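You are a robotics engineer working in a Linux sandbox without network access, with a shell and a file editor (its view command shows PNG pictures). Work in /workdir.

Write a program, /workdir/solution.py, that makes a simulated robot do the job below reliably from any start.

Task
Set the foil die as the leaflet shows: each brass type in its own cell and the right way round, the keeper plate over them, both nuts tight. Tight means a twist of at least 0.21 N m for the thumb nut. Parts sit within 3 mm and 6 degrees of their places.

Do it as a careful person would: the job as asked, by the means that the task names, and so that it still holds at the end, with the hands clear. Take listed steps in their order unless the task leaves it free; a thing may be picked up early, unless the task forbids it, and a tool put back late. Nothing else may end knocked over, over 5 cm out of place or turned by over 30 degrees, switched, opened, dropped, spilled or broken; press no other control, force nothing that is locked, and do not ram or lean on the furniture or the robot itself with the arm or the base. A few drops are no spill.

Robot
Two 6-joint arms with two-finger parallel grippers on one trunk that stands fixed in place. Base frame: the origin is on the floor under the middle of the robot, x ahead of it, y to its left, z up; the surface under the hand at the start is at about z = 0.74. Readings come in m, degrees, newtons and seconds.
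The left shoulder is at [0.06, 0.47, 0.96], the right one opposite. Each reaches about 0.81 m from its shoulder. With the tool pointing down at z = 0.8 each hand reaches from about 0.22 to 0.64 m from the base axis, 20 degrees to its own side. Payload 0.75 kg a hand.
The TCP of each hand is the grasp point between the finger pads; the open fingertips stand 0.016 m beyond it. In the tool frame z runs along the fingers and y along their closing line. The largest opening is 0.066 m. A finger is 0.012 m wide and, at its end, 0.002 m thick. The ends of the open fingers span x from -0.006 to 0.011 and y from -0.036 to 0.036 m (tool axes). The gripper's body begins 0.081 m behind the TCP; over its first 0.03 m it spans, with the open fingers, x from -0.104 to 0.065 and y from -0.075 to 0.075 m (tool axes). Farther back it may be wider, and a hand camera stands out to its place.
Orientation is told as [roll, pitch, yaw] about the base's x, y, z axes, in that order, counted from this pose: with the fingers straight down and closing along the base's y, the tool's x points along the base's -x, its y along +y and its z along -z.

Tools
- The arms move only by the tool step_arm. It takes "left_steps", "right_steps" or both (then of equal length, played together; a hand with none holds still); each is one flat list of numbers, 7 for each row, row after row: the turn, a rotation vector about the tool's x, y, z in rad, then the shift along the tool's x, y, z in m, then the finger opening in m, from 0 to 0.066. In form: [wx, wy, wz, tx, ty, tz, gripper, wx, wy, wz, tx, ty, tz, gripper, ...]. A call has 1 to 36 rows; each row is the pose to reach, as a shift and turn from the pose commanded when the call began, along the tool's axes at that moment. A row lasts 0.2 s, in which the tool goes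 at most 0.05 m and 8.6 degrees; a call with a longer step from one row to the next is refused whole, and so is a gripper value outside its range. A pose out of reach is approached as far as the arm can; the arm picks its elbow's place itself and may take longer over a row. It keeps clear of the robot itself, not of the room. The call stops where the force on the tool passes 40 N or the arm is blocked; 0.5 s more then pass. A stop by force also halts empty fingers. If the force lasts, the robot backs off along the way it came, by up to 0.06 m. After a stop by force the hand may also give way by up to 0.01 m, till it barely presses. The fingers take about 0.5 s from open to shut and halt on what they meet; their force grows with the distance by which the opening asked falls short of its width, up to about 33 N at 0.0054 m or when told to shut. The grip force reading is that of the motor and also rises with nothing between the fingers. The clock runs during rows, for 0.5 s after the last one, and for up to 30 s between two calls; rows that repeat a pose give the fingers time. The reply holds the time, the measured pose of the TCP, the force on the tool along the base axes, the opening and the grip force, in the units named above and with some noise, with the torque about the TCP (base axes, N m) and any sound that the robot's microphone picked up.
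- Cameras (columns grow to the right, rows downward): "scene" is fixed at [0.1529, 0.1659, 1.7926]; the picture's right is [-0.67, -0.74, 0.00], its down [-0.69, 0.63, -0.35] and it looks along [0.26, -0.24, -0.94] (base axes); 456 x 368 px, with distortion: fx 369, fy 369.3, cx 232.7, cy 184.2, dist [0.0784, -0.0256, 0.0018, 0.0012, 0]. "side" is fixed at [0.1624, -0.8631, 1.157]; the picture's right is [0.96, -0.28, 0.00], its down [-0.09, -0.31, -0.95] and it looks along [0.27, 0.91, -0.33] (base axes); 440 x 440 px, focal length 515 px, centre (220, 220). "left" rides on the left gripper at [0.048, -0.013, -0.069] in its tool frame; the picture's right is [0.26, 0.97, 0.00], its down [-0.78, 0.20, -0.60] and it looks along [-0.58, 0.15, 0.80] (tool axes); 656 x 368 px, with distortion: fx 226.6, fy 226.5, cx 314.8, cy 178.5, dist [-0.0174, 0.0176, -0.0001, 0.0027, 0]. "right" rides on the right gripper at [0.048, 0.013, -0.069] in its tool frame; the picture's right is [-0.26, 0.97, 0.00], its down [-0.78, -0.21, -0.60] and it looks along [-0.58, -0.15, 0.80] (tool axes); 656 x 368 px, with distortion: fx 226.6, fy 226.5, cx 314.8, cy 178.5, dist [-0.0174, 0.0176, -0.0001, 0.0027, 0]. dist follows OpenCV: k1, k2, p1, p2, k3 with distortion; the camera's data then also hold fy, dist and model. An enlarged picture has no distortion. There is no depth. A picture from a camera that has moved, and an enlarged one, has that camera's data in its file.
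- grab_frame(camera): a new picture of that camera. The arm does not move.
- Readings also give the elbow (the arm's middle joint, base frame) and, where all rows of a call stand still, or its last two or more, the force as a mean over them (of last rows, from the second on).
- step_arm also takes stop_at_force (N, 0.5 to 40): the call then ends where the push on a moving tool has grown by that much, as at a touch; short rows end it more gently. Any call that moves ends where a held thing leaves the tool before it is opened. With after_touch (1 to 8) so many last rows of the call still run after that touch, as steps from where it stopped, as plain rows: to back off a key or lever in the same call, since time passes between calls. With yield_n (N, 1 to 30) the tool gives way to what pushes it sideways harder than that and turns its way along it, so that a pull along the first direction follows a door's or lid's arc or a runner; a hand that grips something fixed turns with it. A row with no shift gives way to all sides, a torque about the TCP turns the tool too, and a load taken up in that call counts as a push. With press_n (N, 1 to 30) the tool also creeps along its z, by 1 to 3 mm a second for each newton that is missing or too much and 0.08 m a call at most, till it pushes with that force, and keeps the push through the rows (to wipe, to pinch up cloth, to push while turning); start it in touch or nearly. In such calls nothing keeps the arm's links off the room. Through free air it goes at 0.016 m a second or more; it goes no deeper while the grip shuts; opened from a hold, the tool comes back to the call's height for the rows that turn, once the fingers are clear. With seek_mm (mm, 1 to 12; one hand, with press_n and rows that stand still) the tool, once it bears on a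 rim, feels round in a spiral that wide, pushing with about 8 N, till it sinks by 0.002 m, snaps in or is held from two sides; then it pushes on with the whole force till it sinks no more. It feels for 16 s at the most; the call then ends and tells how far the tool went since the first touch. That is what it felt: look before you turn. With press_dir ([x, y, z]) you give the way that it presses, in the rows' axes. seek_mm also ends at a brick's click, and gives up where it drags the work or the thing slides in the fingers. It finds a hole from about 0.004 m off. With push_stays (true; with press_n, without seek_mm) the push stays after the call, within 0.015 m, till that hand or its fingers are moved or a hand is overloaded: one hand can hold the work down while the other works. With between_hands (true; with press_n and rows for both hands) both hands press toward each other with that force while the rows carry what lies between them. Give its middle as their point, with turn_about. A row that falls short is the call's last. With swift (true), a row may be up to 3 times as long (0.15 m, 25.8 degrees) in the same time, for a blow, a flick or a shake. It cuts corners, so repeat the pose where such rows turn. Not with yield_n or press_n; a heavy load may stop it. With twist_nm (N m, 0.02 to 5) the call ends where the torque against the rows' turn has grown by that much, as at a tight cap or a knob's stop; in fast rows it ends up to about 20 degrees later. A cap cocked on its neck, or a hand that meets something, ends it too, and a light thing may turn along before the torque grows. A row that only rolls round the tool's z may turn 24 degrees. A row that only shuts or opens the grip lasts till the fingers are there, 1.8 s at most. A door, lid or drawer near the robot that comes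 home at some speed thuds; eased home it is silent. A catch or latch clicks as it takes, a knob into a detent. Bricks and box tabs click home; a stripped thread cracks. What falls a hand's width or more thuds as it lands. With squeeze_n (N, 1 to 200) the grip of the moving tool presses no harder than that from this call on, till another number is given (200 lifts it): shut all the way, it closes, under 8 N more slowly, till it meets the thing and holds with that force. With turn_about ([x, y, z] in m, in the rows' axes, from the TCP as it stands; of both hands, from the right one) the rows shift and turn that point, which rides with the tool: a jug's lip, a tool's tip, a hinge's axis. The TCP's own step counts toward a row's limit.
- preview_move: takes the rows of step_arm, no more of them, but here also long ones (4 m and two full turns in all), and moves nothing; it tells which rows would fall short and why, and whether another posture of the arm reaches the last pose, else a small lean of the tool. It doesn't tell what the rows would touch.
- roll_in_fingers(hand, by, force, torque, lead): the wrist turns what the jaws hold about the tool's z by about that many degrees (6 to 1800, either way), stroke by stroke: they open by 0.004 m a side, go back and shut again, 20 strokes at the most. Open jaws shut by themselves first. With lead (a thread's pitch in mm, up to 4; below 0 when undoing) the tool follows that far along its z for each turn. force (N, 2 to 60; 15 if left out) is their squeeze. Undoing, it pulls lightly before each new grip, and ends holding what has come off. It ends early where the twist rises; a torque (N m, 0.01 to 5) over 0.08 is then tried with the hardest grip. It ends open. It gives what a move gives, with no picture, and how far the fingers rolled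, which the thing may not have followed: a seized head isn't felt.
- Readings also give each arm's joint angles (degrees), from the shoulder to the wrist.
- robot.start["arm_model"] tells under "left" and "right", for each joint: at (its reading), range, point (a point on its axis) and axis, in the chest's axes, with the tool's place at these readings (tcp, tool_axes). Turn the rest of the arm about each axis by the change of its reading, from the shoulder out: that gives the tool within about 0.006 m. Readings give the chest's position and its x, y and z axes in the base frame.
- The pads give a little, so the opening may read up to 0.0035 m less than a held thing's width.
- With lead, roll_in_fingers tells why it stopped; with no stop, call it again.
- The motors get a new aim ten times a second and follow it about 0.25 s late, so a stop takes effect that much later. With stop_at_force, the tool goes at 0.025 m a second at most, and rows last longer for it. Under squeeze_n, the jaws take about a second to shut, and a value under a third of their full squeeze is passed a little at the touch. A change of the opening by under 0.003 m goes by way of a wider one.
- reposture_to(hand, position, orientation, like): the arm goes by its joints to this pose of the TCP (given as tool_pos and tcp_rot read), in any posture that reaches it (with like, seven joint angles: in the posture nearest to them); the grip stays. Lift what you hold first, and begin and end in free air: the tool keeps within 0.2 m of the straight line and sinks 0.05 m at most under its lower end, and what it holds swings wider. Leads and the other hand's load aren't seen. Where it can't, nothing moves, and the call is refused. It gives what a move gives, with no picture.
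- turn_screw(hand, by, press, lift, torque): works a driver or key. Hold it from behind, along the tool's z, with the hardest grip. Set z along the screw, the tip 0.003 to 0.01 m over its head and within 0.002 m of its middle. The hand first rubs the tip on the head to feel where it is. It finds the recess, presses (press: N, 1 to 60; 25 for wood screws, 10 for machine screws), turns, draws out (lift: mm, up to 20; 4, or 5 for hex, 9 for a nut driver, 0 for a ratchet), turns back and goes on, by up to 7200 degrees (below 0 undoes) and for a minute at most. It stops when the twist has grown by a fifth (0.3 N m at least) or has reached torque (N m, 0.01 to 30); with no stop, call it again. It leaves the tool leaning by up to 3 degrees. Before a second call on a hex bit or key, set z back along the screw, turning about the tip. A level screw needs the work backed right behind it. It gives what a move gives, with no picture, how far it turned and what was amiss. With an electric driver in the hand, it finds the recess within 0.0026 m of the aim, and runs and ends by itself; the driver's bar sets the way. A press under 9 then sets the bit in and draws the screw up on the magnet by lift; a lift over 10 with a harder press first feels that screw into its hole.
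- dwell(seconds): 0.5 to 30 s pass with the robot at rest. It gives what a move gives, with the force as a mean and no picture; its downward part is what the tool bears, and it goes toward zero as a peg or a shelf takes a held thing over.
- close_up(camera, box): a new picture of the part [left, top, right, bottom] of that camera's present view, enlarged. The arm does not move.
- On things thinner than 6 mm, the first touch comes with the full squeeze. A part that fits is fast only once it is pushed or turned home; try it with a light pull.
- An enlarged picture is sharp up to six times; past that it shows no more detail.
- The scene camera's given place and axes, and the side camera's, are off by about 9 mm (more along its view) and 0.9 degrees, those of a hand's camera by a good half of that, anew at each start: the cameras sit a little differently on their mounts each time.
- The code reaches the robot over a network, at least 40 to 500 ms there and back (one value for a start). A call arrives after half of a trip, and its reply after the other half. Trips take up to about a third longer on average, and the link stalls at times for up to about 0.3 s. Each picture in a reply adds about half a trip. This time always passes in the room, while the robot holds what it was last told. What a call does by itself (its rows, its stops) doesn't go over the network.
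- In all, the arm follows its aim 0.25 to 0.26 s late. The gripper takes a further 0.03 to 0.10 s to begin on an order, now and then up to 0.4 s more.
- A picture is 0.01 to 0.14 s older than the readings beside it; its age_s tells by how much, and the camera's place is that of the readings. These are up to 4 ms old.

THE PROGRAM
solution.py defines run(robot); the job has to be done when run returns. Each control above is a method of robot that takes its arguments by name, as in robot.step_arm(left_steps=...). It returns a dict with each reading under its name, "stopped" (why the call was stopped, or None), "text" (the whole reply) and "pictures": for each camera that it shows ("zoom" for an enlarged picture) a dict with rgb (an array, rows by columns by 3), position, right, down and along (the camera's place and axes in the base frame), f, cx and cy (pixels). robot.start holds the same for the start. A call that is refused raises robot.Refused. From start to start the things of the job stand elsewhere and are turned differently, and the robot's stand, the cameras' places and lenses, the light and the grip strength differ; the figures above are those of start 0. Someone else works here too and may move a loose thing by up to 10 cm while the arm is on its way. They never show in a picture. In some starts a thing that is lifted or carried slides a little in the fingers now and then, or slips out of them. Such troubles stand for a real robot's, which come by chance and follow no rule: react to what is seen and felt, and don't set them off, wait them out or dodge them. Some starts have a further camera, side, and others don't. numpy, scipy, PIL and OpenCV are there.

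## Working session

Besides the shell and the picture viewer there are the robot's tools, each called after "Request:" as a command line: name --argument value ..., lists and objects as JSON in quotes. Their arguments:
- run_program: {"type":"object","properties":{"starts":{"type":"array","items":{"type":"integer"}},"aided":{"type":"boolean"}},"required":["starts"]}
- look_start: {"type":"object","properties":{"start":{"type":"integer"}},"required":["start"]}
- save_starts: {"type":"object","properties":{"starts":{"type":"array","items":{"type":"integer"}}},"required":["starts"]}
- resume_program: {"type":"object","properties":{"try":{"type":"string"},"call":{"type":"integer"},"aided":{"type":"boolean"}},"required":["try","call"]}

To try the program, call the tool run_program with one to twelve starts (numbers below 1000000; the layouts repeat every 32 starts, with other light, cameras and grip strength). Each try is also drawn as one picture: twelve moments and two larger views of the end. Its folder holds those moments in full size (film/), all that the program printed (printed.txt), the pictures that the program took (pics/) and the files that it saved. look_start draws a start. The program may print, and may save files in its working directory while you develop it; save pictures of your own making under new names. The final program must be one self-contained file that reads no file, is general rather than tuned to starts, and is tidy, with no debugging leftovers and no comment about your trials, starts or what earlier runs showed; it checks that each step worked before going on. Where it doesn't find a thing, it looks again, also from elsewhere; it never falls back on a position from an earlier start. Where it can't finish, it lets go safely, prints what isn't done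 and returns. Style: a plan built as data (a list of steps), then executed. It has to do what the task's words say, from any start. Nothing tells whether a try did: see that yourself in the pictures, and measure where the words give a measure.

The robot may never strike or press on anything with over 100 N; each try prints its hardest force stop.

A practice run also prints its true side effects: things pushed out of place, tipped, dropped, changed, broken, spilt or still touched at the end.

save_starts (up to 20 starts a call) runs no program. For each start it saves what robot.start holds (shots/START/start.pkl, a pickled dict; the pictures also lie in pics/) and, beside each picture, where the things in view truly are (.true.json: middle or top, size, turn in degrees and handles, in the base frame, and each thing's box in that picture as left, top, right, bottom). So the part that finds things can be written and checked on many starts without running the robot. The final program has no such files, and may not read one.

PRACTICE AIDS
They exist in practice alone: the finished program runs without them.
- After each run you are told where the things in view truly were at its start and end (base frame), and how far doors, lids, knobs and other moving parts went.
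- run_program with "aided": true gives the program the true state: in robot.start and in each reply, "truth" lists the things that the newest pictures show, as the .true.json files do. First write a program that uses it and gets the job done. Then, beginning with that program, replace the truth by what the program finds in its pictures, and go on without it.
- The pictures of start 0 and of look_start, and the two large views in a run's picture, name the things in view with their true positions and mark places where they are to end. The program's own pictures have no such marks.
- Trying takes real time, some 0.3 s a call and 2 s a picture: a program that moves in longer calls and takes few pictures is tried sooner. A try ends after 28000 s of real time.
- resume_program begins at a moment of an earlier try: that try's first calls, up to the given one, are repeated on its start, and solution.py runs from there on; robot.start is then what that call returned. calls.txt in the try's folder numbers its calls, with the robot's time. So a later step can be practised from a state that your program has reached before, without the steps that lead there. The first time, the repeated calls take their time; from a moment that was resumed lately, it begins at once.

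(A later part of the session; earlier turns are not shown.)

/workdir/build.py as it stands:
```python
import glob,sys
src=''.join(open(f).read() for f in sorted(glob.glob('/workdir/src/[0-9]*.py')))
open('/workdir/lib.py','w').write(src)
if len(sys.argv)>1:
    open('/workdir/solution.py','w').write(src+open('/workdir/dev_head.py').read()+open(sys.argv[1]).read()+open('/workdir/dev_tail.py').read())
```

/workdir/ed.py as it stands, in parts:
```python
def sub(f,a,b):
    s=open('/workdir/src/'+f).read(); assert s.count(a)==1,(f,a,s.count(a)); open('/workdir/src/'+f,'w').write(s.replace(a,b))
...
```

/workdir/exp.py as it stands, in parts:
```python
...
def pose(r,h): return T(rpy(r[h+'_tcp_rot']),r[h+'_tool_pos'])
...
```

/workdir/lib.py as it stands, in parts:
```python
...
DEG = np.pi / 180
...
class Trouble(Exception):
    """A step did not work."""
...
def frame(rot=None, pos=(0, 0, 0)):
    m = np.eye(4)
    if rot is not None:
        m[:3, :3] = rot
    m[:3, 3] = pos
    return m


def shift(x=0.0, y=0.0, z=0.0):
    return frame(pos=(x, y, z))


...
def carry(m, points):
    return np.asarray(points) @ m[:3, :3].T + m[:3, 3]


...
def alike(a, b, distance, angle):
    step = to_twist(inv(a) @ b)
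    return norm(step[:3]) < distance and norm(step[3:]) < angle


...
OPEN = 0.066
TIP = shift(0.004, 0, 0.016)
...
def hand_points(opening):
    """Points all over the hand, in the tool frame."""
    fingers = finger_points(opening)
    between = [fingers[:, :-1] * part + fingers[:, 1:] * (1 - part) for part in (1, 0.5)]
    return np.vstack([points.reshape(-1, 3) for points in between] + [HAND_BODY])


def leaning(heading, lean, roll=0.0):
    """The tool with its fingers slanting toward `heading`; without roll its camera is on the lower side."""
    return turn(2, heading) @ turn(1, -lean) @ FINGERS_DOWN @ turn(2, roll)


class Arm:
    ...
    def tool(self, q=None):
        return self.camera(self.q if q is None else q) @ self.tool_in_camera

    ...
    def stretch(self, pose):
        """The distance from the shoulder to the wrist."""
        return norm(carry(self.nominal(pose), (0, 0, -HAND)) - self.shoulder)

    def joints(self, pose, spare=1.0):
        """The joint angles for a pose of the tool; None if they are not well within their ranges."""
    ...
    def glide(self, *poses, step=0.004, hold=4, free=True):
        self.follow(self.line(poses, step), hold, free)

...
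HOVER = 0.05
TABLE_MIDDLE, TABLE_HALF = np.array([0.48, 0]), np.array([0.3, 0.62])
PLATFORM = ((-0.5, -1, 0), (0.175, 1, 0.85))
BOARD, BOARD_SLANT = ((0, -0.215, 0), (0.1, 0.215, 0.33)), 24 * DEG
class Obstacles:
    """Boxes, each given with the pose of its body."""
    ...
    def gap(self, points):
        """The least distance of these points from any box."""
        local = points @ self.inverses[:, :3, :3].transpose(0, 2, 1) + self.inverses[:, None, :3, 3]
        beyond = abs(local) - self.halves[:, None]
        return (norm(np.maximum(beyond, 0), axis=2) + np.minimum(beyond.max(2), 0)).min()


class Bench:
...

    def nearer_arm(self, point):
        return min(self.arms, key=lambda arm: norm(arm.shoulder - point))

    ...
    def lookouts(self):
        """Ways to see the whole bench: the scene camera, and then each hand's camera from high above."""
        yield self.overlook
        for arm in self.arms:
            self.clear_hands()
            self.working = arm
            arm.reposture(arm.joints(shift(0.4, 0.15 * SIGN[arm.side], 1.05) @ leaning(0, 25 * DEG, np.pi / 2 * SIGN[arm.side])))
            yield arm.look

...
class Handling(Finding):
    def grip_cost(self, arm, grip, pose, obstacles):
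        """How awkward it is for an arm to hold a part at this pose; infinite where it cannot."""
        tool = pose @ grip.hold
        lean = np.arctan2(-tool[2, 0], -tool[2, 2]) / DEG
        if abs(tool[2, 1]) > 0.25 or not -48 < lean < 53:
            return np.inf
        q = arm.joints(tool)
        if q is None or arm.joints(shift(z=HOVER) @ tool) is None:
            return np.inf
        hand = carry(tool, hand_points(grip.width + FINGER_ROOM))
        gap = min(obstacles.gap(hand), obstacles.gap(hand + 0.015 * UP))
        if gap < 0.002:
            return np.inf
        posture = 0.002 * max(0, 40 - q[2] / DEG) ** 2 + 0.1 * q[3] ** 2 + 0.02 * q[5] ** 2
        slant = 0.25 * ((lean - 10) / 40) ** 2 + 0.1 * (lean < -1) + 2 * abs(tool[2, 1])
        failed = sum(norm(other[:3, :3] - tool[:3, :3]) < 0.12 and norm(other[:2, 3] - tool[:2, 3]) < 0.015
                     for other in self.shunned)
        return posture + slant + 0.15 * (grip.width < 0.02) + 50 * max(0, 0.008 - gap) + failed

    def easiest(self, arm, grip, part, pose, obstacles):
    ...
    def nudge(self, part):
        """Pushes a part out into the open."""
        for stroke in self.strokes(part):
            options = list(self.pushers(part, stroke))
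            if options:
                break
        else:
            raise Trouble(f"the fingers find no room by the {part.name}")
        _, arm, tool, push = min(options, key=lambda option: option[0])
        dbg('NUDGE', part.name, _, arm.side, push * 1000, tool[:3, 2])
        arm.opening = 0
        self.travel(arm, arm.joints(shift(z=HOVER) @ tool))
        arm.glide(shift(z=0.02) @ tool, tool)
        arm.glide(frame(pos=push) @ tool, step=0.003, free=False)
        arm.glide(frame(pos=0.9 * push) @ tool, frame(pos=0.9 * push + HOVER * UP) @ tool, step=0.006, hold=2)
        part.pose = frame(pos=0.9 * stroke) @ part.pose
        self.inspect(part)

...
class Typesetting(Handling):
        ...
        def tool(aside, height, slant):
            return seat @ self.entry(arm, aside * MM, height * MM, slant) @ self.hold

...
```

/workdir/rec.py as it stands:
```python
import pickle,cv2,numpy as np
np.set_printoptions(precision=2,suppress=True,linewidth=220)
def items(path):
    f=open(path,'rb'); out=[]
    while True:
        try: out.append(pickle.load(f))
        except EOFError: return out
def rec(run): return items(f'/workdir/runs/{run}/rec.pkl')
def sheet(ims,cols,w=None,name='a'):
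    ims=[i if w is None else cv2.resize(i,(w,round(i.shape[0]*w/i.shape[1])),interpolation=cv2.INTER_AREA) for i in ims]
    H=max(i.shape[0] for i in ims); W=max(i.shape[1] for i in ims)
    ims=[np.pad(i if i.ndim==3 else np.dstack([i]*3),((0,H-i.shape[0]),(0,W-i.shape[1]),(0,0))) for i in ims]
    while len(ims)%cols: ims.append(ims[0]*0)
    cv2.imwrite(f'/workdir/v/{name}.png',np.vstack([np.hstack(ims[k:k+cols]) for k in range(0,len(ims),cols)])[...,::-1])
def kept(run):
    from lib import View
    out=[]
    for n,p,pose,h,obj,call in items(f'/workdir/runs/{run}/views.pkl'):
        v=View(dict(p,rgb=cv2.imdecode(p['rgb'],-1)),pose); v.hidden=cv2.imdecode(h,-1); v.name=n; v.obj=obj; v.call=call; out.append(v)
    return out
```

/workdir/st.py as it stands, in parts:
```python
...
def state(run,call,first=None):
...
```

```bash
cd /workdir && cat src/40_die.py src/47_keeper_nut.py src/48_parts.py src/50_calibration.py; cat dev_head.py dev_tail.py
```

```text
# ---------------------------------------------------------------- the die
# Its frame: the middle of its top face, x away from the robot, y to the left.

DIE_HALF, DIE_HEIGHT = (0.06, 0.14), 0.0174
CELL_HALF, CELL_PITCH, CELL_DEPTH = (0.0156, 0.00864), 0.02012, 0.0074
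CELLS = ([(0.031, (3.5 - k) * CELL_PITCH) for k in range(8)] + [(-0.031, (2 - k) * CELL_PITCH) for k in range(5)])
STUDS, STUD_HEIGHT = [(0, 0.121), (0, -0.121)], 0.02
DIE_BOXES = ([((-DIE_HALF[0], -DIE_HALF[1], -DIE_HEIGHT), (*DIE_HALF, 0)), ((-0.05, -0.165, -0.02), (0.05, 0.165, -0.01))]
             + [((x - 0.004, y - 0.004, 0), (x + 0.004, y + 0.004, STUD_HEIGHT)) for x, y in STUDS])
DIE_CORNERS = box_corners((-DIE_HALF[0], -DIE_HALF[1], 0), (*DIE_HALF, 0))
DIE_EDGES = np.vstack([outline(rectangle(0, 0, *DIE_HALF), 0, -1, 0.005)]
                      + [outline(rectangle(*cell, *CELL_HALF), 0, 1, 0.003, 0.001) for cell in CELLS])


def die_template(cell):
    return drawing(np.add(DIE_HALF, 0.015), cell, 0,
                   [(rectangle(0, 0, *DIE_HALF), 1)] + [(rectangle(*c, *CELL_HALF), 0.3) for c in CELLS])


def die_model(view, pose):
    return [(DIE_EDGES, "grey", None)]


def fit_die(view, guesses):
    """The empty die's best fit. Its rows look much the same one cell further on, so those places are tried too."""
    return max((Fit([view], pose @ shift(y=aside), die_model, spread(20, 20, 6, 6), (10, 7, 5, 3, 2))
                for pose in guesses for aside in (0, -CELL_PITCH, CELL_PITCH)), key=lambda fit: fit.count)


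def search_die(view, guess, room, yaws, scales):
    cell = 0.002
    starts = match_turned(view, "red", guess, np.add(DIE_HALF, room), cell, die_template(cell), yaws, scales, border=50)
    return fit_die(view, [guess] + [pose for _, pose in starts[:3]])


# ---------------------------------------------------------------- the keeper and the nuts
# The keeper's frame: the middle of its top face, x toward the long window. A nut's: the middle of its sole.

KEEPER_HALF, KEEPER_THICKNESS, RAIL_HEIGHT = (0.054, 0.138), 0.0035, 0.014
WINDOWS = [rectangle(0.031, 0, 0.0124, 0.0795), rectangle(-0.031, 0, 0.0124, 0.0497)]
PLATE = ((-KEEPER_HALF[0], -KEEPER_HALF[1], -KEEPER_THICKNESS), (*KEEPER_HALF, 0))
HANDLE = ((-0.007, -0.016, 0), (0.007, 0.016, 0.01))
RACK = ((-0.058, -0.106, 0), (0.058, 0.106, RAIL_HEIGHT))
NUT_RADIUS, NUT_HOLE, NUT_HEIGHT, PITCH = 0.014, 0.0045, 0.02, 0.00125
NUT = ((-0.0125, -0.0125, 0), (0.0125, 0.0125, NUT_HEIGHT))
NUT_EDGES = np.vstack([ring(0, 0, NUT_HEIGHT, 0.01293, -1, 48), ring(0, 0, NUT_HEIGHT, NUT_HOLE, 1)])


def keeper_model(view, pose):
    """The plate's outline and windows: the lower edge of each wall that faces the camera, else the upper one."""
    eye, edges = (inv(pose) @ view.pose)[:3, 3], []
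    for corners, sign in ((rectangle(0, 0, *KEEPER_HALF), 1), (WINDOWS[0], -1), (WINDOWS[1], -1)):
        rim = outline(corners, 0, sign, 0.004, 0.003)
        rim[:, 2] -= KEEPER_THICKNESS * (((eye - rim[:, :3]) * rim[:, 6:]).sum(1) > 0)
        edges.append(rim)
    return [(np.vstack(edges), "blue", None)]


def search_keeper(view, guess, room, yaws, doubt=spread(5, 5, 1, 3)):
    """The keeper's best fit, with the mat or with brass showing through its windows."""
    cell, half, starts = 0.002, np.add(KEEPER_HALF, 0.008), []
    for channel, through in (("cool", 0.7), ("blue", 0.25)):
        template = drawing(half, cell, 1, [(rectangle(0, 0, *KEEPER_HALF), 0)] + [(window, through) for window in WINDOWS])
        starts += match_turned(view, channel, guess, half + room, cell, template, yaws, border=80)[:2]
    return max((Fit([view], pose, keeper_model, doubt, view.reaches(pose, 0.005)) for _, pose in starts),
               key=lambda fit: fit.count)


def fit_keeper(views, guess):
    """The keeper's pose from several views, and the share of its edges that each of them then shows."""
    def best(starts):
        return max((Fit(views, start, keeper_model, spread(8, 8, 5, 3), (12, 8, 5, 4)) for start in starts),
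                   key=lambda fit: fit.count).pose

    pose = best([guess] + [search_keeper(view, shift(z=rise) @ guess, 0.03, np.arange(-4, 5, 2) * DEG, spread(5, 6, 4, 3)).pose
                           for view in views[:2] for rise in (-0.01, 0.005, 0.02)])
    pose = best([pose @ shift(y=along) for along in np.arange(-3, 4) * 0.007])
    return pose, [Fit([view], pose, keeper_model, spread(2, 2, 0.5, 0.5), (6, 4, 3, 2)).share for view in views]


def read_nut(view, guess, room, doubt):
    """The nut within `room` of a guessed pose: its likeness and fit."""
    cell = 0.0005
    template = drawing((0.016, 0.016), cell, 0, [(NUT_EDGES[:48, :2], 1), (NUT_EDGES[48:, :2], 0)])
    score, face = match_turned(view, "red", guess @ shift(z=NUT_HEIGHT), np.add((0.016, 0.016), room), cell,
                               template, [0])[0]
    pose = face @ shift(z=-NUT_HEIGHT)
    return score, Fit([view], pose, lambda *_: [(NUT_EDGES, "red", None)], doubt, view.reaches(pose, 0.0015))


# ---------------------------------------------------------------- the loose parts

Grip = collections.namedtuple("Grip", "hold width lean")
MIDDLE = (0, 0, 0.012)


def make_grip(height, heading, lean, width):
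    """The fingertips 2 mm past a point on the part's axis; angles in degrees."""
    return Grip(shift(z=height) @ leaning(heading * DEG, lean * DEG) @ shift(z=0.002) @ inv(TIP), width, lean * DEG)


def solid(*sections):
    """The faces of a convex body from its level sections (outline, height), the lowest first."""
    loops = [np.column_stack([corners, np.full(len(corners), z)]) for corners, z in sections]
    walls = [np.array([a[k - 1], a[k], b[k], b[k - 1]]) for a, b in zip(loops, loops[1:]) for k in range(len(a))]
    return [loops[0][::-1], *walls, loops[-1]]


def disc(radius):
    return ring(0, 0, 0, radius, 1, 20)[:, :2]


def brassness(red, green, blue):
    return np.clip(((green - blue) / (green + blue + 10) - 0.2) / 0.15, -1, 1)


class Part:
    """A loose thing: where it was last seen, and whether it is in its place.

    Each kind gives the boxes that it fills, its grips, and the turns about its axis that leave it the same. Small parts
    also give their faces (lower body, upper body), how they can come to rest, and how else they may be put down.
    """

    boxes, grips, spins, weight, sure = [], [], [np.eye(4)], 0.0, 0.8
    bodies, rests, releases = [], [], []

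    def __init__(self, name, near):
        self.name, self.near, self.pose, self.done = name, np.array(near), None, False
        self.points = np.array([point for low, high in self.boxes for point in itertools.product(
            *(np.linspace(a, b, int((b - a) / 0.025) + 2) for a, b in zip(low, high)))])

    def lose(self):
        """Forgets the pose, but not where to begin looking."""
        if self.pose is not None:
            self.near = self.pose[:2, 3].copy()
        self.pose, self.done = None, False

    def upright(self):
        return tilt_of(self.pose) < 25 * DEG

    def stands(self):
        """Whether the part is upright on the mat."""
        return self.upright() and self.pose[2, 3] < TABLE + 0.005

    def footing(self, pose):
        """The point under the part's middle, level with its lowest point."""
        return np.r_[carry(pose, MIDDLE)[:2], carry(pose, np.vstack(sum(self.bodies, [])))[:, 2].min()]

    def on_origin(self, pose):
        return frame(pos=-self.footing(pose)) @ pose

    def attitudes(self, tilts, step):
        """The part resting on the origin with these tilts, turned by every `step` degrees."""
        return [turn(2, yaw * DEG) @ self.on_origin(tilt) for tilt in tilts for yaw in range(0, 360, step)]

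    def attitudes_near(self, pose, tilts=(0,)):
        """The part resting on the origin, a little turned from this pose and tilted by these degrees either way."""
        return [self.on_origin(from_twist(np.array([0, 0, 0, *angles]) * DEG) @ pose)
                for angles in itertools.product(tilts, tilts, range(-9, 10, 3))]


class Type(Part):
    boxes = [FOOT, BODY, ((-0.009, -0.007, 0.02), (0.009, 0.007, FACE))]
    leans = [-42, -28, -14, 0, 12, 22, 29, 35, 42, *range(50, 311, 10)]
    grips = [make_grip(0.016, heading, (lean + 180) % 360 - 180, 0.022 if heading % 180 else 0.016)
             for heading, lean in itertools.product((90, -90, 0, 180), leans) if not (heading % 180 and 80 < lean < 280)]
    bodies = [solid(*((rectangle(0, 0, *box[1][:2]), z) for _, _, z in box)) for box in (FOOT, BODY)]
    rests = [np.eye(4), turn(0, 90 * DEG), turn(1, 103 * DEG), turn(0, np.pi)]
    releases = [turn(axis, sign * tilt * DEG) for axis, tilt in ((0, 15), (1, 18), (0, 90), (1, 103)) for sign in (1, -1)]
    colour = staticmethod(brassness)

    def looks(self, number, face, mirrored):
        """A shade that tells a face from its neighbours, and whether the face has the part's colour."""
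        return 1.0 + 7 * number % 11, float(face is not self.bodies[1][-1])

    def read(self, view, pose, room, held=False):
        options = ((0,), spread(2, 2, 3, 2)) if held else ()
        score, _, fit = read_type(view, pose, room, (self.name,), *options)
        if self.name in EITHER_WAY_ROUND and fit.pose[:3, 0] @ pose[:3, 0] < 0:
            fit.pose = fit.pose @ turn(2, np.pi)
        return score, fit


class Nut(Part):
    boxes, sure = [NUT], 0.7
    grips = [make_grip(0.0125, 0, lean, 2 * NUT_RADIUS) for lean in range(-170, 181, 10)]
    spins = [turn(2, yaw * DEG) for yaw in range(0, 360, 30)]
    bodies = [solid((disc(0.0088), 0), (disc(0.0088), 0.0055)) + solid((disc(NUT_HOLE), 0))[:1],
              solid((disc(0.0088), 0.0055), (disc(NUT_RADIUS), 0.0075), (disc(0.0138), NUT_HEIGHT))
              + solid((disc(NUT_HOLE), NUT_HEIGHT))[1:]]
    rests = [turn(1, tilt * DEG) for tilt in range(0, 181, 15)]
    releases = [turn(1, tilt * DEG) for tilt in (15, 90)]

    @staticmethod
    def colour(red, green, blue):
        grey = np.clip((0.12 - (blue - red) / (blue + red + 10)) / 0.08, -1, 1)
        return np.minimum(np.minimum(grey, -brassness(red, green, blue)), np.clip(red / 25 - 3, -1, 1))

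    def looks(self, number, face, mirrored):
        """Only the knurl is ribbed, and the steel shows grey where it mirrors the ceiling."""
        knurl = np.ptp(face[:, 2]) > 0.01
        return 500 * face[:, 2].mean() + 300 * norm(face[0, :2]) + 3 * knurl * (number % 2), float(mirrored[2] > 0)

    def read(self, view, pose, room, held=False):
        return read_nut(view, pose, room, spread(2, 2, 3, 0.1) if held else spread(3, 1.5, 0.5, 0.1))


class Keeper(Part):
    boxes, weight = [PLATE, HANDLE], 2.3
    grips = [make_grip(0.0065, 0, lean, 0.032) for lean in (18, 24, 30, 34, 38, 42, 45)]

    def read(self, view, pose, room, held=False):
        fit = Fit([view], pose, keeper_model, spread(2, 2, 2, 1) if held else spread(room / MM / 3, 2, 0.5, 2),
                  (12, 8, 5, 3, 2))
        return 2 * fit.share, fit


# ---------------------------------------------------------------- finding a part that lies anyhow

# Scores of a match: below FAINT there is no such part; above CLEAR there is no need to search on.
FAINT, CLEAR = 45, 80


def grain(image, soft):
    """The direction of an image's edges, the same for a rise and a fall; steps well under `soft` count little."""
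    across, down = (cv2.Sobel(image, cv2.CV_32F, k, 1 - k).reshape(*image.shape[:2], -1) / 8 for k in (1, 0))
    strength = (across ** 2 + down ** 2).sum(2) + soft ** 2
    return np.dstack([(across ** 2 - down ** 2).sum(2) / strength, (2 * across * down).sum(2) / strength])


def halved(*layers):
    return cv2.GaussianBlur(np.float32(np.dstack(layers)), (0, 0), 1.2)[::2, ::2]


def portrait(view, plane, part, pose):
    """The grain and colour that a part at this pose would show, in mm on a plane that faces the camera."""
    image, eye, distance = np.zeros((105, 105, 2), np.float32), (inv(pose) @ view.pose)[:3, 3], view.distance(plane)
    onto = inv(plane) @ pose
    for body in part.bodies[::1 if eye[2] > 0.0065 else -1]:
        corners = np.array([face[:3] for face in body])
        normals = np.cross(corners[:, 1] - corners[:, 0], corners[:, 2] - corners[:, 1])
        normals /= norm(normals, axis=1)[:, None]
        rays = corners[:, 0] - eye
        slopes = (normals * rays).sum(1)
        mirrored = (rays - 2 * slopes[:, None] * normals) @ pose[:3, :3].T
        for k in np.flatnonzero(slopes < 0):
            points = carry(onto, body[k])
            at = points[:, :2] * distance / (distance - points[:, 2:]) / (MM / 2) + 52
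            cv2.fillConvexPoly(image, np.round(at * 16).astype(np.int32), part.looks(k, body[k], mirrored[k]), shift=4)
    return halved(grain(image[..., 0].copy(), 0.1), image[..., 1])


def evidence(view, plane, part, half, known):
    """The grain and the part's colour in a picture; where known things of that colour lie, they say little."""
    taken = np.zeros_like(view.hidden)
    for points in known:
        view.hull(points, taken)
    free, shown = (cv2.erode(view.redraw(np.float32(mask == 0), plane, (half, half), MM / 2), np.ones((5, 5)))
                   for mask in (taken, view.hidden))
    rgb = [view.plan(channel, plane, (half, half), MM / 2) for channel in ("red", "green", "blue")]
    return halved(grain(np.log(np.dstack(rgb) + 10), 0.05) * ((0.4 + 0.6 * free) * shown)[..., None],
                  0.1 * np.minimum(part.colour(*rgb), 0.1 + 0.9 * free) * shown)


def match_part(views, part, place, attitudes, room, levels, known):
    """The score and pose of the best match among these attitudes, within `room` of a place and on these levels."""
    steps = np.linspace(-room, room, 2 * int(room / 0.0015) + 3)
    places = np.array(list(itertools.product(place[0] + steps, place[1] + steps, levels)))
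    sights = []
    for view in views:
        plane = view.facing(place + MIDDLE)
        points = carry(inv(plane), places + MIDDLE)
        at = np.round(points[:, :2] / (1 - points[:, 2:] / view.distance(plane)) / MM).astype(int)
        sights.append((view, plane, at + abs(at).max(), evidence(view, plane, part, (abs(at).max() + 26) * MM, known)))
    best = -np.inf, None
    for attitude in attitudes:
        scores = 0
        for view, plane, at, picture in sights:
            template = portrait(view, plane, part, frame(pos=place) @ attitude)
            match = cv2.dilate(cv2.matchTemplate(picture, template, cv2.TM_CCORR), np.ones((3, 3)))
            scores += (match[at[:, 1], at[:, 0]] - 0.15 * np.square(template[..., :2]).sum()) / len(views)
        if scores.max() > best[0]:
            best = scores.max(), frame(pos=places[scores.argmax()]) @ attitude
    return best


def search_part(views, part, place, room, known):
    """The score and pose of a small part that rests near a place, on the mat or on something."""
    levels = TABLE + np.arange(0, 0.04, 0.0035)
    for room, step in ((room, 15), (0.009, 10)):
        pose = match_part(views, part, place, part.attitudes(part.rests, step), room, levels, known)[1]
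        place = part.footing(pose)
    level, askew = (match_part(views, part, place, part.attitudes_near(pose, tilts), 0.004, levels, known)
                    for tilts in ((0,), (-30, -15, 0, 15, 30)))
    return askew if askew[0] > level[0] + 10 else level


# ---------------------------------------------------------------- calibration

def finger_model(opening):
    """The fingertips' outline as the hand's camera sees it, in the tool frame."""
    y = opening / 2
    one = np.vstack([edge((0.009, y + 0.0016, 0.016), (0.0132, y + 0.0098, -0.004), (0.3, 1, 0.3), 0.0015, 0.001),
                     edge((-0.001, y, 0.016), (-0.0073, y + 0.00174, -0.004), (-0.5, -1, 0), 0.0015, 0.001),
                     edge((-0.001, y, 0.016), (0.009, y, 0.016), (0, -1, 0.5), 0.0008, 0.001)])
    edges = np.vstack([one, one * np.tile((1, -1, 1), 3)])
    return lambda view, pose: [(edges, "blue", np.zeros_like(view.hidden))]


def calibrate_fingers(arm):
    """Finds where the fingertips truly are as seen from the hand's camera, against the mat."""
    view = arm.look(carry(arm.tool(), finger_points(OPEN)[:, :2].reshape(-1, 3)), 0.012)
    model = finger_model(arm.reading("opening"))
    steps = (-0.006, 0, 0.006)
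    fits = [Fit([view], view.pose @ shift(x, y, z) @ inv(arm.told_mount), model, spread(10, 10, 0.5, 0.5),
                (24, 14, 8, 4, 2)) for x in steps for y in steps for z in steps]
    best = max(fits, key=lambda fit: fit.count)
    dbg('fingers', arm.side, best.count, best.share, to_twist(inv(view.pose) @ best.pose @ arm.told_mount) * 1000)
    if best.share < 0.6:
        raise Trouble(f"the {arm.side} fingertips are not seen")
    arm.tool_in_camera = inv(view.pose) @ best.pose


def fit_joints(arm, die, sightings):
    """Fits the arm's errors to sightings of the die; gives each sighting's misfit in standard deviations."""
    doubt = np.r_[spread(15, 8, 0.7, 1.5), np.array([2, 1.5, 1.5, 3, 3, 3]) * DEG, spread(6, 6, 0.6, 0.6)]

    def residual(errors):
        arm.set_errors(errors)
        misses = [scale @ to_twist(inv(die) @ arm.camera(q) @ seen) for q, seen, scale in sightings]
        return np.r_[np.ravel(misses), errors / doubt]

    errors = least_squares(residual, arm.errors, 5, soft=3)
    return norm(residual(errors)[:-18].reshape(-1, 6), axis=1)


def sighting(arm, view, fit):
    doubt = inv(fit.weight) + np.diag(spread(0.4, 0.4, 0.15, 0.12) ** 2)
    return arm.q, inv(view.pose) @ fit.pose, np.linalg.cholesky(inv(doubt)).T



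import pickle as _pk, time as _tm, traceback as _tb, builtins as _bi
_LOG=open('log.txt','w',buffering=1)
def dbg(*a): _bi.print(*a,file=_LOG)
def mmdeg(m): return (to_twist(m)*np.repeat([1000,1/DEG],3)).round(1)
_VF=open('views.pkl','wb'); _NF=open('notes.pkl','wb')
def keep(name,v,pose=None):
    _pk.dump((name,dict(rgb=cv2.imencode('.png',v.rgb)[1],f=v.f,cx=v.centre[0],cy=v.centre[1]),v.pose,cv2.imencode('.png',v.hidden)[1],pose,REC.n),_VF); _VF.flush(); return v
def note(*a): _pk.dump((REC.n,)+a,_NF); _NF.flush()
class _P(_pk.Pickler):
    def persistent_id(s,o):
        if o is REC: return 'robot'
        if isinstance(o,type) and o.__name__ in globals() and globals()[o.__name__] is o: return 'cls:'+o.__name__
class _U(_pk.Unpickler):
    def persistent_load(s,p): return REC if p=='robot' else globals()[p[4:]]
def checkpoint(job,label):
    dbg('== call',REC.n,label,'t',REC.t,'real',round(_tm.time()-REC.t0))
    with open(f'state_{REC.n}.pkl','wb') as f: _P(f).dump((job.__dict__,REC.n))
def restore(cls,run,call,first=None):
    """state of an earlier run; `first` is the whole try that holds robot.start"""
    REC.start=_pk.load(open(f'/workdir/runs/{run}/rec.pkl','rb'))[2] if first is None else _pk.load(open(f'/workdir/runs/{first}/rec.pkl','rb'))[2]
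    d,REC.n=_U(open(f'/workdir/runs/{run}/state_{call}.pkl','rb')).load()
    job=cls(REC); arms=job.arms; job.__dict__.update(d)
    for a,b in zip(arms,job.arms):
        for k,v in a.__dict__.items(): b.__dict__.setdefault(k,v)
    return job
np.set_printoptions(precision=2,suppress=True,linewidth=220)
class _Rec:
    def __init__(s,r): s._r=r; s.start=r.start; s.Refused=r.Refused; s.n=0; s.t=0; s.t0=_tm.time(); s.f=open('rec.pkl','wb'); _pk.dump(('start',{},r.start),s.f)
    def __getattr__(s,n):
        def call(**k):
            r=getattr(s._r,n)(**k); s.n+=1; s.t=r.get('time',s.t)
            q=dict(r); q['pictures']={c:dict(p,rgb=None) for c,p in r.get('pictures',{}).items()}
            _pk.dump((n,k,q),s.f); s.f.flush()
            if r.get('stopped'): dbg('  #%d STOPPED'%s.n,n,r['stopped'])
            for l in r['text'].split('\n'):
                if 'reach' in l or 'sound' in l.lower() or 'heard' in l or 'microph' in l: dbg('  #%d'%s.n,l)
            return r
        return call
def side_look(name,points,margin):
    if 'side' not in REC.start['pictures']: return
    p=REC.start['pictures']['side']; pose=camera_pose(p)
    keep(name,View(REC.close_up(camera='side',box=View(p,pose).box_round(points,margin))['pictures']['zoom'],pose))

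_run=run
def run(robot):
    global REC
    REC=_Rec(robot); t=_tm.time()
    try: _run(REC)
    except Exception: dbg(_tb.format_exc()); _bi.print(_tb.format_exc()[-300:])
    dbg('real time',round(_tm.time()-t),'calls',REC.n)
```

```bash
cd /workdir && cat e19.py e20.py ed.py st.py lg.sh; grep -E '^0\.[13]' runs/041_start112/log.txt | head -40
```

```text
def run(robot):
    job=restore(Job,'038_start112',289)
    job.platform=job.fixed[0][0]
    checkpoint(job,'x')
    job.execute(job.work()[4:5])
def run(robot):
    import re
    job=restore(Job,'038_start112',0); arm=job.arms[0]
    arm.reposture(arm.joints(shift(.3,.15,.95)@leaning(0,0)))
    start=inv(forward('left',arm.aim)); out=[]
    for y in (.1,.3):
      for lean in (-15,0,18,34):
        for roll in (0,60,90,120,180):
            line=[]
            for x in (.15,.17,.19,.21,.23,.25):
                rows=[]; zs=np.r_[np.arange(.90,.745,-.005)]
                R=leaning(np.pi,lean*DEG,np.pi-roll*DEG)
                for z in zs:
                    s=to_twist(start@shift(x,y,z)@R@inv(TIP)); rows+=[*s[3:].tolist(),*s[:3].tolist(),0.0]
                try: t=robot.preview_move(left_steps=rows)['text']
                except robot.Refused as e: t='refused '+str(e)
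                m=re.findall(r'row (\d+): ([a-z \']+)',t)
                if not out and not line: dbg(t[:700])
                line.append((round(zs[int(m[0][0])-1]*1000),m[0][1][-6:]) if m else ('-' if 'refused' not in t else 'R'))
            out.append(line); dbg(y,lean,roll,*line)
def sub(f,a,b):
    s=open('/workdir/src/'+f).read(); assert s.count(a)==1,(f,a,s.count(a)); open('/workdir/src/'+f,'w').write(s.replace(a,b))
def between(f,a,b,new):
    s=open('/workdir/src/'+f).read(); assert s.count(a)==1,(f,a,s.count(a)); i=s.index(a); j=s.index(b,i) if b else len(s)
    open('/workdir/src/'+f,'w').write(s[:i]+new+s[j:])
import pickle,lib,numpy as np
from rec import *
class FakeRobot: pass
def state(run,call,first=None):
    r=FakeRobot(); r.start=pickle.load(open(f'/workdir/runs/{first or run}/rec.pkl','rb'))[2]
    class U(pickle.Unpickler):
        def persistent_load(s,p): return r if p=='robot' else getattr(lib,p[4:])
    d,n=U(open(f'/workdir/runs/{run}/state_{call}.pkl','rb')).load()
    j=lib.Job(r); arms=j.arms; j.__dict__.update(d)
    for a,b in zip(arms,j.arms):
        for k,v in a.__dict__.items(): b.__dict__.setdefault(k,v)
    return j
def mmdeg(m): return (lib.to_twist(m)*np.repeat([1000,1/lib.DEG],3)).round(1)
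lib.mmdeg=mmdeg; lib.dbg=print; lib.keep=lambda *a:None; lib.note=lambda *a:None
#!/bin/bash
# brief log of a batch
for d in runs/$1_start*; do echo "== $d $(tail -1 $d/log.txt)"; grep -E "DROP|TROUBLE|STOPPED|BUG|NUDGE|sound|heard|reshape|needs another" $d/log.txt | cut -c1-${2:-150}; awk '/STROKES/{printf "\n  %s %s:",$2,$3} /    twist/{if($3>0.2) printf " %s",$3} END{print ""}' $d/log.txt | tail -n +2; done
0.1 -15 0 (835, 's body') (835, 's body') (815, 's body') (780, 's body') (760, 's body') (760, 's body')
0.1 -15 60 (840, 's body') (840, 's body') (840, 's body') (835, 's body') (815, 's body') (790, 's body')
0.1 -15 90 (900, 'joint ') (900, 'joint ') (890, 'joint ') (840, 'joint ') (815, 's body') (785, 's body')
0.1 -15 120 (900, 'joint ') (900, 'joint ') (900, 'joint ') (900, 'joint ') (900, 'joint ') (900, 'joint ')
0.1 -15 180 (900, 'joint ') (900, 'joint ') (900, 'joint ') (900, 'joint ') (900, 'joint ') (900, 'joint ')
0.1 0 0 (830, 's body') (830, 's body') (790, 's body') (745, 's body') - -
0.1 0 60 (830, 's body') (830, 's body') (830, 's body') (830, 's body') (785, 's body') -
0.1 0 90 (830, 's body') (830, 's body') (830, 's body') (830, 's body') (790, 's body') -
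0.1 0 120 (900, 'joint ') (900, 'joint ') (900, 'joint ') (900, 'joint ') (900, 'joint ') (900, 'joint ')
0.1 0 180 (900, 'joint ') (900, 'joint ') (900, 'joint ') (900, 'joint ') (900, 'joint ') (900, 'joint ')
0.1 18 0 (835, 's body') (835, 's body') - - - -
0.1 18 60 (840, 's body') (825, 's body') (825, 's body') (805, 's body') - -
0.1 18 90 (820, 's body') (820, 's body') (820, 's body') (820, 's body') - -
0.1 18 120 (900, 'joint ') (900, 'joint ') (825, 's body') (820, 's body') - -
0.1 18 180 (900, 'joint ') (900, 'joint ') (900, 'joint ') (900, 'joint ') (900, 'joint ') (900, 'joint ')
0.1 34 0 (835, 's body') (835, 's body') - - - -
0.1 34 60 (850, 's body') (820, 's body') (820, 's body') - - -
0.1 34 90 (850, 's body') (815, 's body') (815, 's body') - - -
0.1 34 120 (850, 's body') (815, 's body') (815, 's body') - - -
0.1 34 180 (900, 'joint ') (900, 'joint ') (900, 'joint ') (900, 'joint ') (900, 'joint ') (900, 'joint ')
0.3 -15 0 (835, 's body') (835, 's body') (815, 's body') (780, 's body') (760, 's body') (760, 's body')
0.3 -15 60 (840, 's body') (840, 's body') (840, 's body') (835, 's body') (815, 's body') (790, 's body')
0.3 -15 90 (890, 'joint ') (845, 's body') (840, 's body') (840, 's body') (815, 's body') (785, 's body')
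0.3 -15 120 (900, 'joint ') (900, 'joint ') (900, 'joint ') (900, 'joint ') (900, 'joint ') (900, 'joint ')
0.3 -15 180 (900, 'joint ') (900, 'joint ') (900, 'joint ') (900, 'joint ') (900, 'joint ') (900, 'joint ')
0.3 0 0 (830, 's body') (830, 's body') (790, 's body') (745, 's body') - -
0.3 0 60 (830, 's body') (830, 's body') (830, 's body') (830, 's body') (785, 's body') -
0.3 0 90 (830, 's body') (830, 's body') (830, 's body') (830, 's body') (790, 's body') -
0.3 0 120 (900, 'joint ') (835, 's body') (830, 's body') (830, 's body') (795, 's body') -
0.3 0 180 (900, 'joint ') (900, 'joint ') (900, 'joint ') (900, 'joint ') (900, 'joint ') (900, 'joint ')
0.3 18 0 (835, 's body') (835, 's body') - - - -
0.3 18 60 (840, 's body') (825, 's body') (825, 's body') (805, 's body') - -
0.3 18 90 (820, 's body') (820, 's body') (820, 's body') (820, 's body') - -
0.3 18 120 (840, 's body') (825, 's body') (825, 's body') (820, 's body') - -
0.3 18 180 (900, 'joint ') (900, 'joint ') (900, 'joint ') (900, 'joint ') (900, 'joint ') (900, 'joint ')
0.3 34 0 (835, 's body') (835, 's body') - - - -
0.3 34 60 (850, 's body') (820, 's body') (820, 's body') - - -
0.3 34 90 (850, 's body') (815, 's body') (815, 's body') - - -
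0.3 34 120 (850, 's body') (815, 's body') (815, 's body') - - -
0.3 34 180 (900, 'joint ') (900, 'joint ') (900, 'joint ') (900, 'joint ') (900, 'joint ') (900, 'joint ')
```

```bash
cd /workdir && cat > t24.py <<'E'
import re,lib
from lib import *
data=[]
for l in open('runs/041_start112/log.txt'):
    if not re.match(r'0\.[13] ',l): continue
    y,lean,roll=map(float,l.split()[:3])
    items=re.findall(r"\((\d+), '([^']*)'\)|( -)(?= |$)",l[len(' '.join(l.split()[:3])):].rstrip('\n'))
    for x,(z,why,d) in zip((.15,.17,.19,.21,.23,.25),items):
        if d: data.append((lean,roll,x,0.745))
        elif 'body' in why: data.append((lean,roll,x,int(z)/1000+.005))
data=sorted(set(data))
zs=np.arange(.90,.744,-.005)
for front in (.175,.18,.185,.19,.195):
  for top in (.825,.83,.835,.84,.85):
    ob=Obstacles([(np.eye(4),[((-.5,-1,0),(front,1,top))])]); e=[]
    for lean,roll,x,z in data:
        R=leaning(np.pi,lean*DEG,np.pi-roll*DEG)
        zz=0.745
        for k in zs:
            if ob.gap(carry(shift(x,.1,k)@R@inv(TIP),hand_points(0)))<.002: zz=k+.005; break
        e.append(zz-z)
    e=np.array(e); xs=np.array([d[2] for d in data])
    print(front,top,'unsafe',(e<-.008).sum(),'overcautious',(e>.02).sum(),'of',len(e), [(d[:3],round(k*1000)) for d,k in zip(data,e) if k<-.02][:6])
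E
python3 build.py && python3 t24.py
```

```text
0.175 0.825 unsafe 43 overcautious 0 of 88 [((-15.0, 60.0, 0.19), -30), ((-15.0, 60.0, 0.21), -50), ((-15.0, 60.0, 0.23), -50), ((-15.0, 60.0, 0.25), -25), ((-15.0, 90.0, 0.17), -20), ((-15.0, 90.0, 0.19), -35)]
0.175 0.83 unsafe 34 overcautious 0 of 88 [((-15.0, 60.0, 0.19), -25), ((-15.0, 60.0, 0.21), -45), ((-15.0, 60.0, 0.23), -45), ((-15.0, 60.0, 0.25), -20), ((-15.0, 90.0, 0.19), -30), ((-15.0, 90.0, 0.21), -50)]
0.175 0.835 unsafe 30 overcautious 2 of 88 [((-15.0, 60.0, 0.19), -20), ((-15.0, 60.0, 0.21), -40), ((-15.0, 60.0, 0.23), -40), ((-15.0, 90.0, 0.19), -25), ((-15.0, 90.0, 0.21), -45), ((-15.0, 90.0, 0.23), -40)]
0.175 0.84 unsafe 28 overcautious 5 of 88 [((-15.0, 60.0, 0.21), -35), ((-15.0, 60.0, 0.23), -35), ((-15.0, 90.0, 0.19), -20), ((-15.0, 90.0, 0.21), -40), ((-15.0, 90.0, 0.23), -35), ((0.0, 60.0, 0.21), -55)]
0.175 0.85 unsafe 21 overcautious 18 of 88 [((-15.0, 60.0, 0.21), -25), ((-15.0, 60.0, 0.23), -25), ((-15.0, 90.0, 0.21), -30), ((-15.0, 90.0, 0.23), -25), ((0.0, 60.0, 0.21), -45), ((0.0, 60.0, 0.23), -20)]
0.18 0.825 unsafe 42 overcautious 0 of 88 [((-15.0, 60.0, 0.19), -20), ((-15.0, 60.0, 0.21), -45), ((-15.0, 60.0, 0.23), -45), ((-15.0, 60.0, 0.25), -25), ((-15.0, 90.0, 0.17), -20), ((-15.0, 90.0, 0.19), -25)]
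0.18 0.83 unsafe 34 overcautious 1 of 88 [((-15.0, 60.0, 0.21), -40), ((-15.0, 60.0, 0.23), -40), ((-15.0, 60.0, 0.25), -20), ((-15.0, 90.0, 0.19), -20), ((-15.0, 90.0, 0.21), -45), ((-15.0, 90.0, 0.23), -45)]
0.18 0.835 unsafe 29 overcautious 3 of 88 [((-15.0, 60.0, 0.21), -35), ((-15.0, 60.0, 0.23), -35), ((-15.0, 90.0, 0.21), -40), ((-15.0, 90.0, 0.23), -40), ((0.0, 60.0, 0.21), -55), ((0.0, 60.0, 0.23), -35)]
0.18 0.84 unsafe 24 overcautious 7 of 88 [((-15.0, 60.0, 0.21), -30), ((-15.0, 60.0, 0.23), -30), ((-15.0, 90.0, 0.21), -35), ((-15.0, 90.0, 0.23), -35), ((0.0, 60.0, 0.21), -50), ((0.0, 60.0, 0.23), -30)]
0.18 0.85 unsafe 18 overcautious 20 of 88 [((-15.0, 60.0, 0.21), -20), ((-15.0, 60.0, 0.23), -20), ((-15.0, 90.0, 0.21), -25), ((-15.0, 90.0, 0.23), -25), ((0.0, 60.0, 0.21), -40), ((0.0, 60.0, 0.23), -20)]
0.185 0.825 unsafe 35 overcautious 3 of 88 [((-15.0, 60.0, 0.21), -35), ((-15.0, 60.0, 0.23), -40), ((-15.0, 60.0, 0.25), -25), ((-15.0, 90.0, 0.17), -20), ((-15.0, 90.0, 0.19), -20), ((-15.0, 90.0, 0.21), -50)]
0.185 0.83 unsafe 27 overcautious 3 of 88 [((-15.0, 60.0, 0.21), -30), ((-15.0, 60.0, 0.23), -35), ((-15.0, 60.0, 0.25), -20), ((-15.0, 90.0, 0.21), -45), ((-15.0, 90.0, 0.23), -45), ((0.0, 60.0, 0.21), -50)]
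0.185 0.835 unsafe 22 overcautious 6 of 88 [((-15.0, 60.0, 0.21), -25), ((-15.0, 60.0, 0.23), -30), ((-15.0, 90.0, 0.21), -40), ((-15.0, 90.0, 0.23), -40), ((0.0, 60.0, 0.21), -45), ((0.0, 60.0, 0.23), -30)]
0.185 0.84 unsafe 18 overcautious 11 of 88 [((-15.0, 60.0, 0.21), -20), ((-15.0, 60.0, 0.23), -25), ((-15.0, 90.0, 0.21), -35), ((-15.0, 90.0, 0.23), -35), ((0.0, 60.0, 0.21), -40), ((0.0, 60.0, 0.23), -25)]
0.185 0.85 unsafe 14 overcautious 30 of 88 [((-15.0, 90.0, 0.21), -25), ((-15.0, 90.0, 0.23), -25), ((0.0, 60.0, 0.21), -30), ((0.0, 90.0, 0.21), -40), ((0.0, 90.0, 0.23), -25), ((0.0, 120.0, 0.21), -20)]
0.19 0.825 unsafe 32 overcautious 3 of 88 [((-15.0, 60.0, 0.21), -30), ((-15.0, 60.0, 0.23), -30), ((-15.0, 60.0, 0.25), -25), ((-15.0, 90.0, 0.17), -20), ((-15.0, 90.0, 0.21), -45), ((-15.0, 90.0, 0.23), -40)]
0.19 0.83 unsafe 25 overcautious 4 of 88 [((-15.0, 60.0, 0.21), -25), ((-15.0, 60.0, 0.23), -25), ((-15.0, 60.0, 0.25), -20), ((-15.0, 90.0, 0.21), -40), ((-15.0, 90.0, 0.23), -35), ((0.0, 60.0, 0.21), -35)]
0.19 0.835 unsafe 19 overcautious 10 of 88 [((-15.0, 60.0, 0.21), -20), ((-15.0, 60.0, 0.23), -20), ((-15.0, 90.0, 0.21), -35), ((-15.0, 90.0, 0.23), -30), ((0.0, 60.0, 0.21), -30), ((0.0, 60.0, 0.23), -30)]
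0.19 0.84 unsafe 17 overcautious 15 of 88 [((-15.0, 90.0, 0.21), -30), ((-15.0, 90.0, 0.23), -25), ((0.0, 60.0, 0.21), -25), ((0.0, 60.0, 0.23), -25), ((0.0, 90.0, 0.21), -30), ((0.0, 90.0, 0.23), -35)]
0.19 0.85 unsafe 11 overcautious 34 of 88 [((-15.0, 90.0, 0.21), -20), ((0.0, 90.0, 0.21), -20), ((0.0, 90.0, 0.23), -25), ((18.0, 60.0, 0.21), -50), ((18.0, 90.0, 0.21), -65), ((18.0, 120.0, 0.21), -65)]
0.195 0.825 unsafe 32 overcautious 5 of 88 [((-15.0, 60.0, 0.21), -25), ((-15.0, 60.0, 0.23), -30), ((-15.0, 60.0, 0.25), -25), ((-15.0, 90.0, 0.17), -20), ((-15.0, 90.0, 0.21), -35), ((-15.0, 90.0, 0.23), -30)]
0.195 0.83 unsafe 25 overcautious 5 of 88 [((-15.0, 60.0, 0.21), -20), ((-15.0, 60.0, 0.23), -25), ((-15.0, 60.0, 0.25), -20), ((-15.0, 90.0, 0.21), -30), ((-15.0, 90.0, 0.23), -25), ((0.0, 60.0, 0.21), -25)]
0.195 0.835 unsafe 19 overcautious 11 of 88 [((-15.0, 60.0, 0.23), -20), ((-15.0, 90.0, 0.21), -25), ((-15.0, 90.0, 0.23), -20), ((0.0, 60.0, 0.21), -20), ((0.0, 90.0, 0.21), -30), ((0.0, 90.0, 0.23), -40)]
0.195 0.84 unsafe 17 overcautious 16 of 88 [((-15.0, 90.0, 0.21), -20), ((0.0, 90.0, 0.21), -25), ((0.0, 90.0, 0.23), -30), ((18.0, 60.0, 0.21), -55), ((18.0, 90.0, 0.21), -75), ((18.0, 120.0, 0.21), -35)]
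0.195 0.85 unsafe 6 overcautious 34 of 88 [((0.0, 90.0, 0.23), -20), ((18.0, 60.0, 0.21), -45), ((18.0, 90.0, 0.21), -65), ((18.0, 120.0, 0.21), -25)]
```

```bash
cd /workdir && sed -i 's/hand_points(0)))/hand_points(OPEN)))/; s/for front in (.175,.18,.185,.19,.195)/for front in (.17,.175,.18,.185)/' t24.py && python3 t24.py | cut -c1-200
```

```text
0.17 0.825 unsafe 40 overcautious 0 of 88 [((-15.0, 0.0, 0.19), -20), ((-15.0, 60.0, 0.25), -20), ((-15.0, 90.0, 0.25), -20), ((0.0, 0.0, 0.19), -25), ((0.0, 60.0, 0.21), -20), ((0.0, 60.0, 0.23), -20
0.17 0.83 unsafe 20 overcautious 0 of 88 [((0.0, 0.0, 0.19), -20), ((0.0, 90.0, 0.23), -25), ((18.0, 60.0, 0.15), -20), ((18.0, 60.0, 0.21), -50), ((18.0, 90.0, 0.21), -80), ((18.0, 120.0, 0.15), -20)
0.17 0.835 unsafe 15 overcautious 0 of 88 [((0.0, 90.0, 0.23), -20), ((18.0, 60.0, 0.21), -45), ((18.0, 90.0, 0.21), -80), ((18.0, 120.0, 0.21), -40), ((34.0, 90.0, 0.15), -35)]
0.17 0.84 unsafe 8 overcautious 0 of 88 [((18.0, 60.0, 0.21), -40), ((18.0, 90.0, 0.21), -80), ((18.0, 120.0, 0.21), -35), ((34.0, 90.0, 0.15), -30)]
0.17 0.85 unsafe 4 overcautious 22 of 88 [((18.0, 60.0, 0.21), -30), ((18.0, 90.0, 0.21), -70), ((18.0, 120.0, 0.21), -25), ((34.0, 90.0, 0.15), -20)]
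0.175 0.825 unsafe 33 overcautious 0 of 88 [((18.0, 120.0, 0.21), -20), ((34.0, 90.0, 0.15), -45)]
0.175 0.83 unsafe 4 overcautious 0 of 88 [((34.0, 90.0, 0.15), -40)]
0.175 0.835 unsafe 2 overcautious 0 of 88 [((34.0, 90.0, 0.15), -35)]
0.175 0.84 unsafe 1 overcautious 0 of 88 [((34.0, 90.0, 0.15), -30)]
0.175 0.85 unsafe 1 overcautious 28 of 88 [((34.0, 90.0, 0.15), -20)]
0.18 0.825 unsafe 17 overcautious 1 of 88 []
0.18 0.83 unsafe 0 overcautious 3 of 88 []
0.18 0.835 unsafe 0 overcautious 4 of 88 []
0.18 0.84 unsafe 0 overcautious 6 of 88 []
0.18 0.85 unsafe 0 overcautious 43 of 88 []
0.185 0.825 unsafe 16 overcautious 7 of 88 []
0.185 0.83 unsafe 0 overcautious 8 of 88 []
0.185 0.835 unsafe 0 overcautious 10 of 88 []
0.185 0.84 unsafe 0 overcautious 14 of 88 []
0.185 0.85 unsafe 0 overcautious 53 of 88 []
```

```bash
cd /workdir && cat > p1.py <<'E'
from ed import *
sub('60_bench.py',"PLATFORM = ((-0.5, -1, 0), (0.175, 1, 0.85))","PLATFORM = ((-0.5, -1, 0), (0.18, 1, 0.837))")
sub('60_bench.py','''    def nearer_arm(self, point):''','''    def off_platform(self, tool):
        """The robot keeps a hand so far from its own platform that the fingers could open fully."""
        return (carry(inv(self.platform) @ tool, hand_points(OPEN)) > PLATFORM[1]).any(1).all()

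    def nearer_arm(self, point):''')
sub('70_types.py','''        if q is None or arm.joints(shift(z=HOVER) @ tool) is None:
            return np.inf
''','''        if q is None or arm.joints(shift(z=HOVER) @ tool) is None or not self.off_platform(tool):
            return np.inf
''')
sub('70_types.py','''        failed = sum(norm(other[:3, :3] - tool[:3, :3]) < 0.12 and norm(other[:2, 3] - tool[:2, 3]) < 0.015
                     for other in self.shunned)
        return posture + slant + 0.15 * (grip.width < 0.02) + 50 * max(0, 0.008 - gap) + failed
''','''        return posture + slant + 0.15 * (grip.width < 0.02) + 50 * max(0, 0.008 - gap) + self.failures(tool)
''')
sub('70_types.py','''    def grip_cost(self, arm, grip, pose, obstacles):''','''    def failures(self, tool):
        """How often something went wrong with a hand about here."""
        return sum(norm(other[:3, :3] - tool[:3, :3]) < 0.12 and norm(other[:2, 3] - tool[:2, 3]) < 0.015
                   for other in self.shunned)

    def grip_cost(self, arm, grip, pose, obstacles):''')
sub('70_types.py','''            for arm in self.arms:
                if gap > 0.0005 and all(arm.joints(frame(pos=stage) @ tool) is not None for stage in stages):
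                    yield arm.stretch(tool) - 1000 * min(gap, 0.003) + 10 * back + lean / 100, arm, tool, stages[-1]
''','''            if gap < 0.0005 or not all(self.off_platform(frame(pos=stage) @ tool) for stage in stages):
                continue
            cost = 10 * back + lean / 100 + self.failures(tool) - 1000 * min(gap, 0.003)
            for arm in self.arms:
                if all(arm.joints(frame(pos=stage) @ tool) is not None for stage in stages):
                    yield cost + arm.stretch(tool), arm, tool, stages[-1]
''')
sub('70_types.py','''        arm.glide(shift(z=0.02) @ tool, tool)
''','''        arm.glide(shift(z=0.02) @ tool, tool)
        if not alike(arm.tool() @ TIP, tool @ TIP, 0.008, np.pi):
            raise Trouble(f"the fingers do not get down beside the {part.name}")
''')
E
python3 p1.py && python3 build.py && cat > t25.py <<'E'
from st import *
from lib import *
import time
j=state('038_start112',289); j.platform=j.fixed[0][0]
j.platform[:2,3]=np.mean([a.errors[:2] for a in j.arms],0); j.fixed[0]=(j.platform,[PLATFORM]+j.fixed[0][1][1:])
p=[t for t in j.types if t.name=='C'][0]
print(j.platform[:3,3],None if p.pose is None else p.pose.round(3))
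E
python3 t25.py; grep -v '^  #' runs/039_start112/log.txt | cut -c1-200 | head -30
```

```text
[ 0.01 -0.02  0.  ] [[-0.26  0.   -0.97  0.23]
 [-0.97 -0.    0.26  0.07]
 [ 0.    1.    0.    0.75]
 [ 0.    0.    0.    1.  ]]
== call 289 x t 0 real 0
== call 289 ('set the C in cell 4', 0) t 0 real 0
NUDGE C -2.2647660485643777 left [74.  0.  0.] [-0.31  0.   -0.95]
search C [276.67  78.07 740.  ] score -2 tilt 0 [243.67  89.57 768.  ]
TROUBLE set the C in cell 4 the C is not where it was
== call 300 ('set the C in cell 4', 1) t 673.5 real 32
spot [224.  78.] nut 0.64 0.14 [225.93  80.37 740.04]
spot [496. 258.] nut 0.98 0.82 [497.71 257.87 740.19]
spot [466. 210.] S 0.96 0.67 [466.17 211.19 739.69]
spot [424. 276.] o 0.97 0.75 [422.03 274.93 740.05]
spot [ 590. -280.] N 0.96 0.8 [ 587.   -278.27  739.61]
spot [334. 156.] diamond 0.97 0.72 [334.99 153.1  739.8 ]
spot [ 370. -110.] K 0.96 0.7 [ 367.16 -110.87  739.95]
spot [ 696. -278.] nut 0.91 0.67 [ 689.82 -274.7   740.27]
spot [554. 192.] diamond 0.97 0.66 [553.8  192.31 739.9 ]
spot [ 600. -348.] 8 0.96 0.68 [ 597.86 -343.21  739.64]
spot [ 390. -386.] A 0.96 0.79 [ 389.68 -383.27  739.6 ]
spot [ 200. -620.] I 0.81 0.11 [ 201.26 -624.49  739.94]
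search C [224.  78. 750.] score 151 tilt 90 [223.83  78.   740.  ]
NUDGE C -2.264249260912681 left [74.  0.  0.] [-0.31  0.   -0.95]
search C [277.83  78.   740.  ] score -5 tilt 0 [244.83  89.5  768.  ]
TROUBLE set the C in cell 4 the C is not where it was
== call 332 ('set the C in cell 4', 2) t 749.7 real 95
spot [224.  78.] nut 0.64 0.14 [225.9   80.32 740.02]
spot [496. 258.] nut 0.98 0.89 [497.72 257.86 740.24]
spot [466. 210.] S 0.96 0.64 [466.19 211.13 739.68]
spot [424. 276.] o 0.97 0.75 [422.04 274.93 740.  ]
spot [ 590. -280.] N 0.96 0.78 [ 587.   -278.28  739.58]
spot [334. 156.] diamond 0.97 0.77 [334.97 153.13 739.8 ]
spot [ 370. -110.] K 0.96 0.68 [ 367.14 -110.79  739.93]
```

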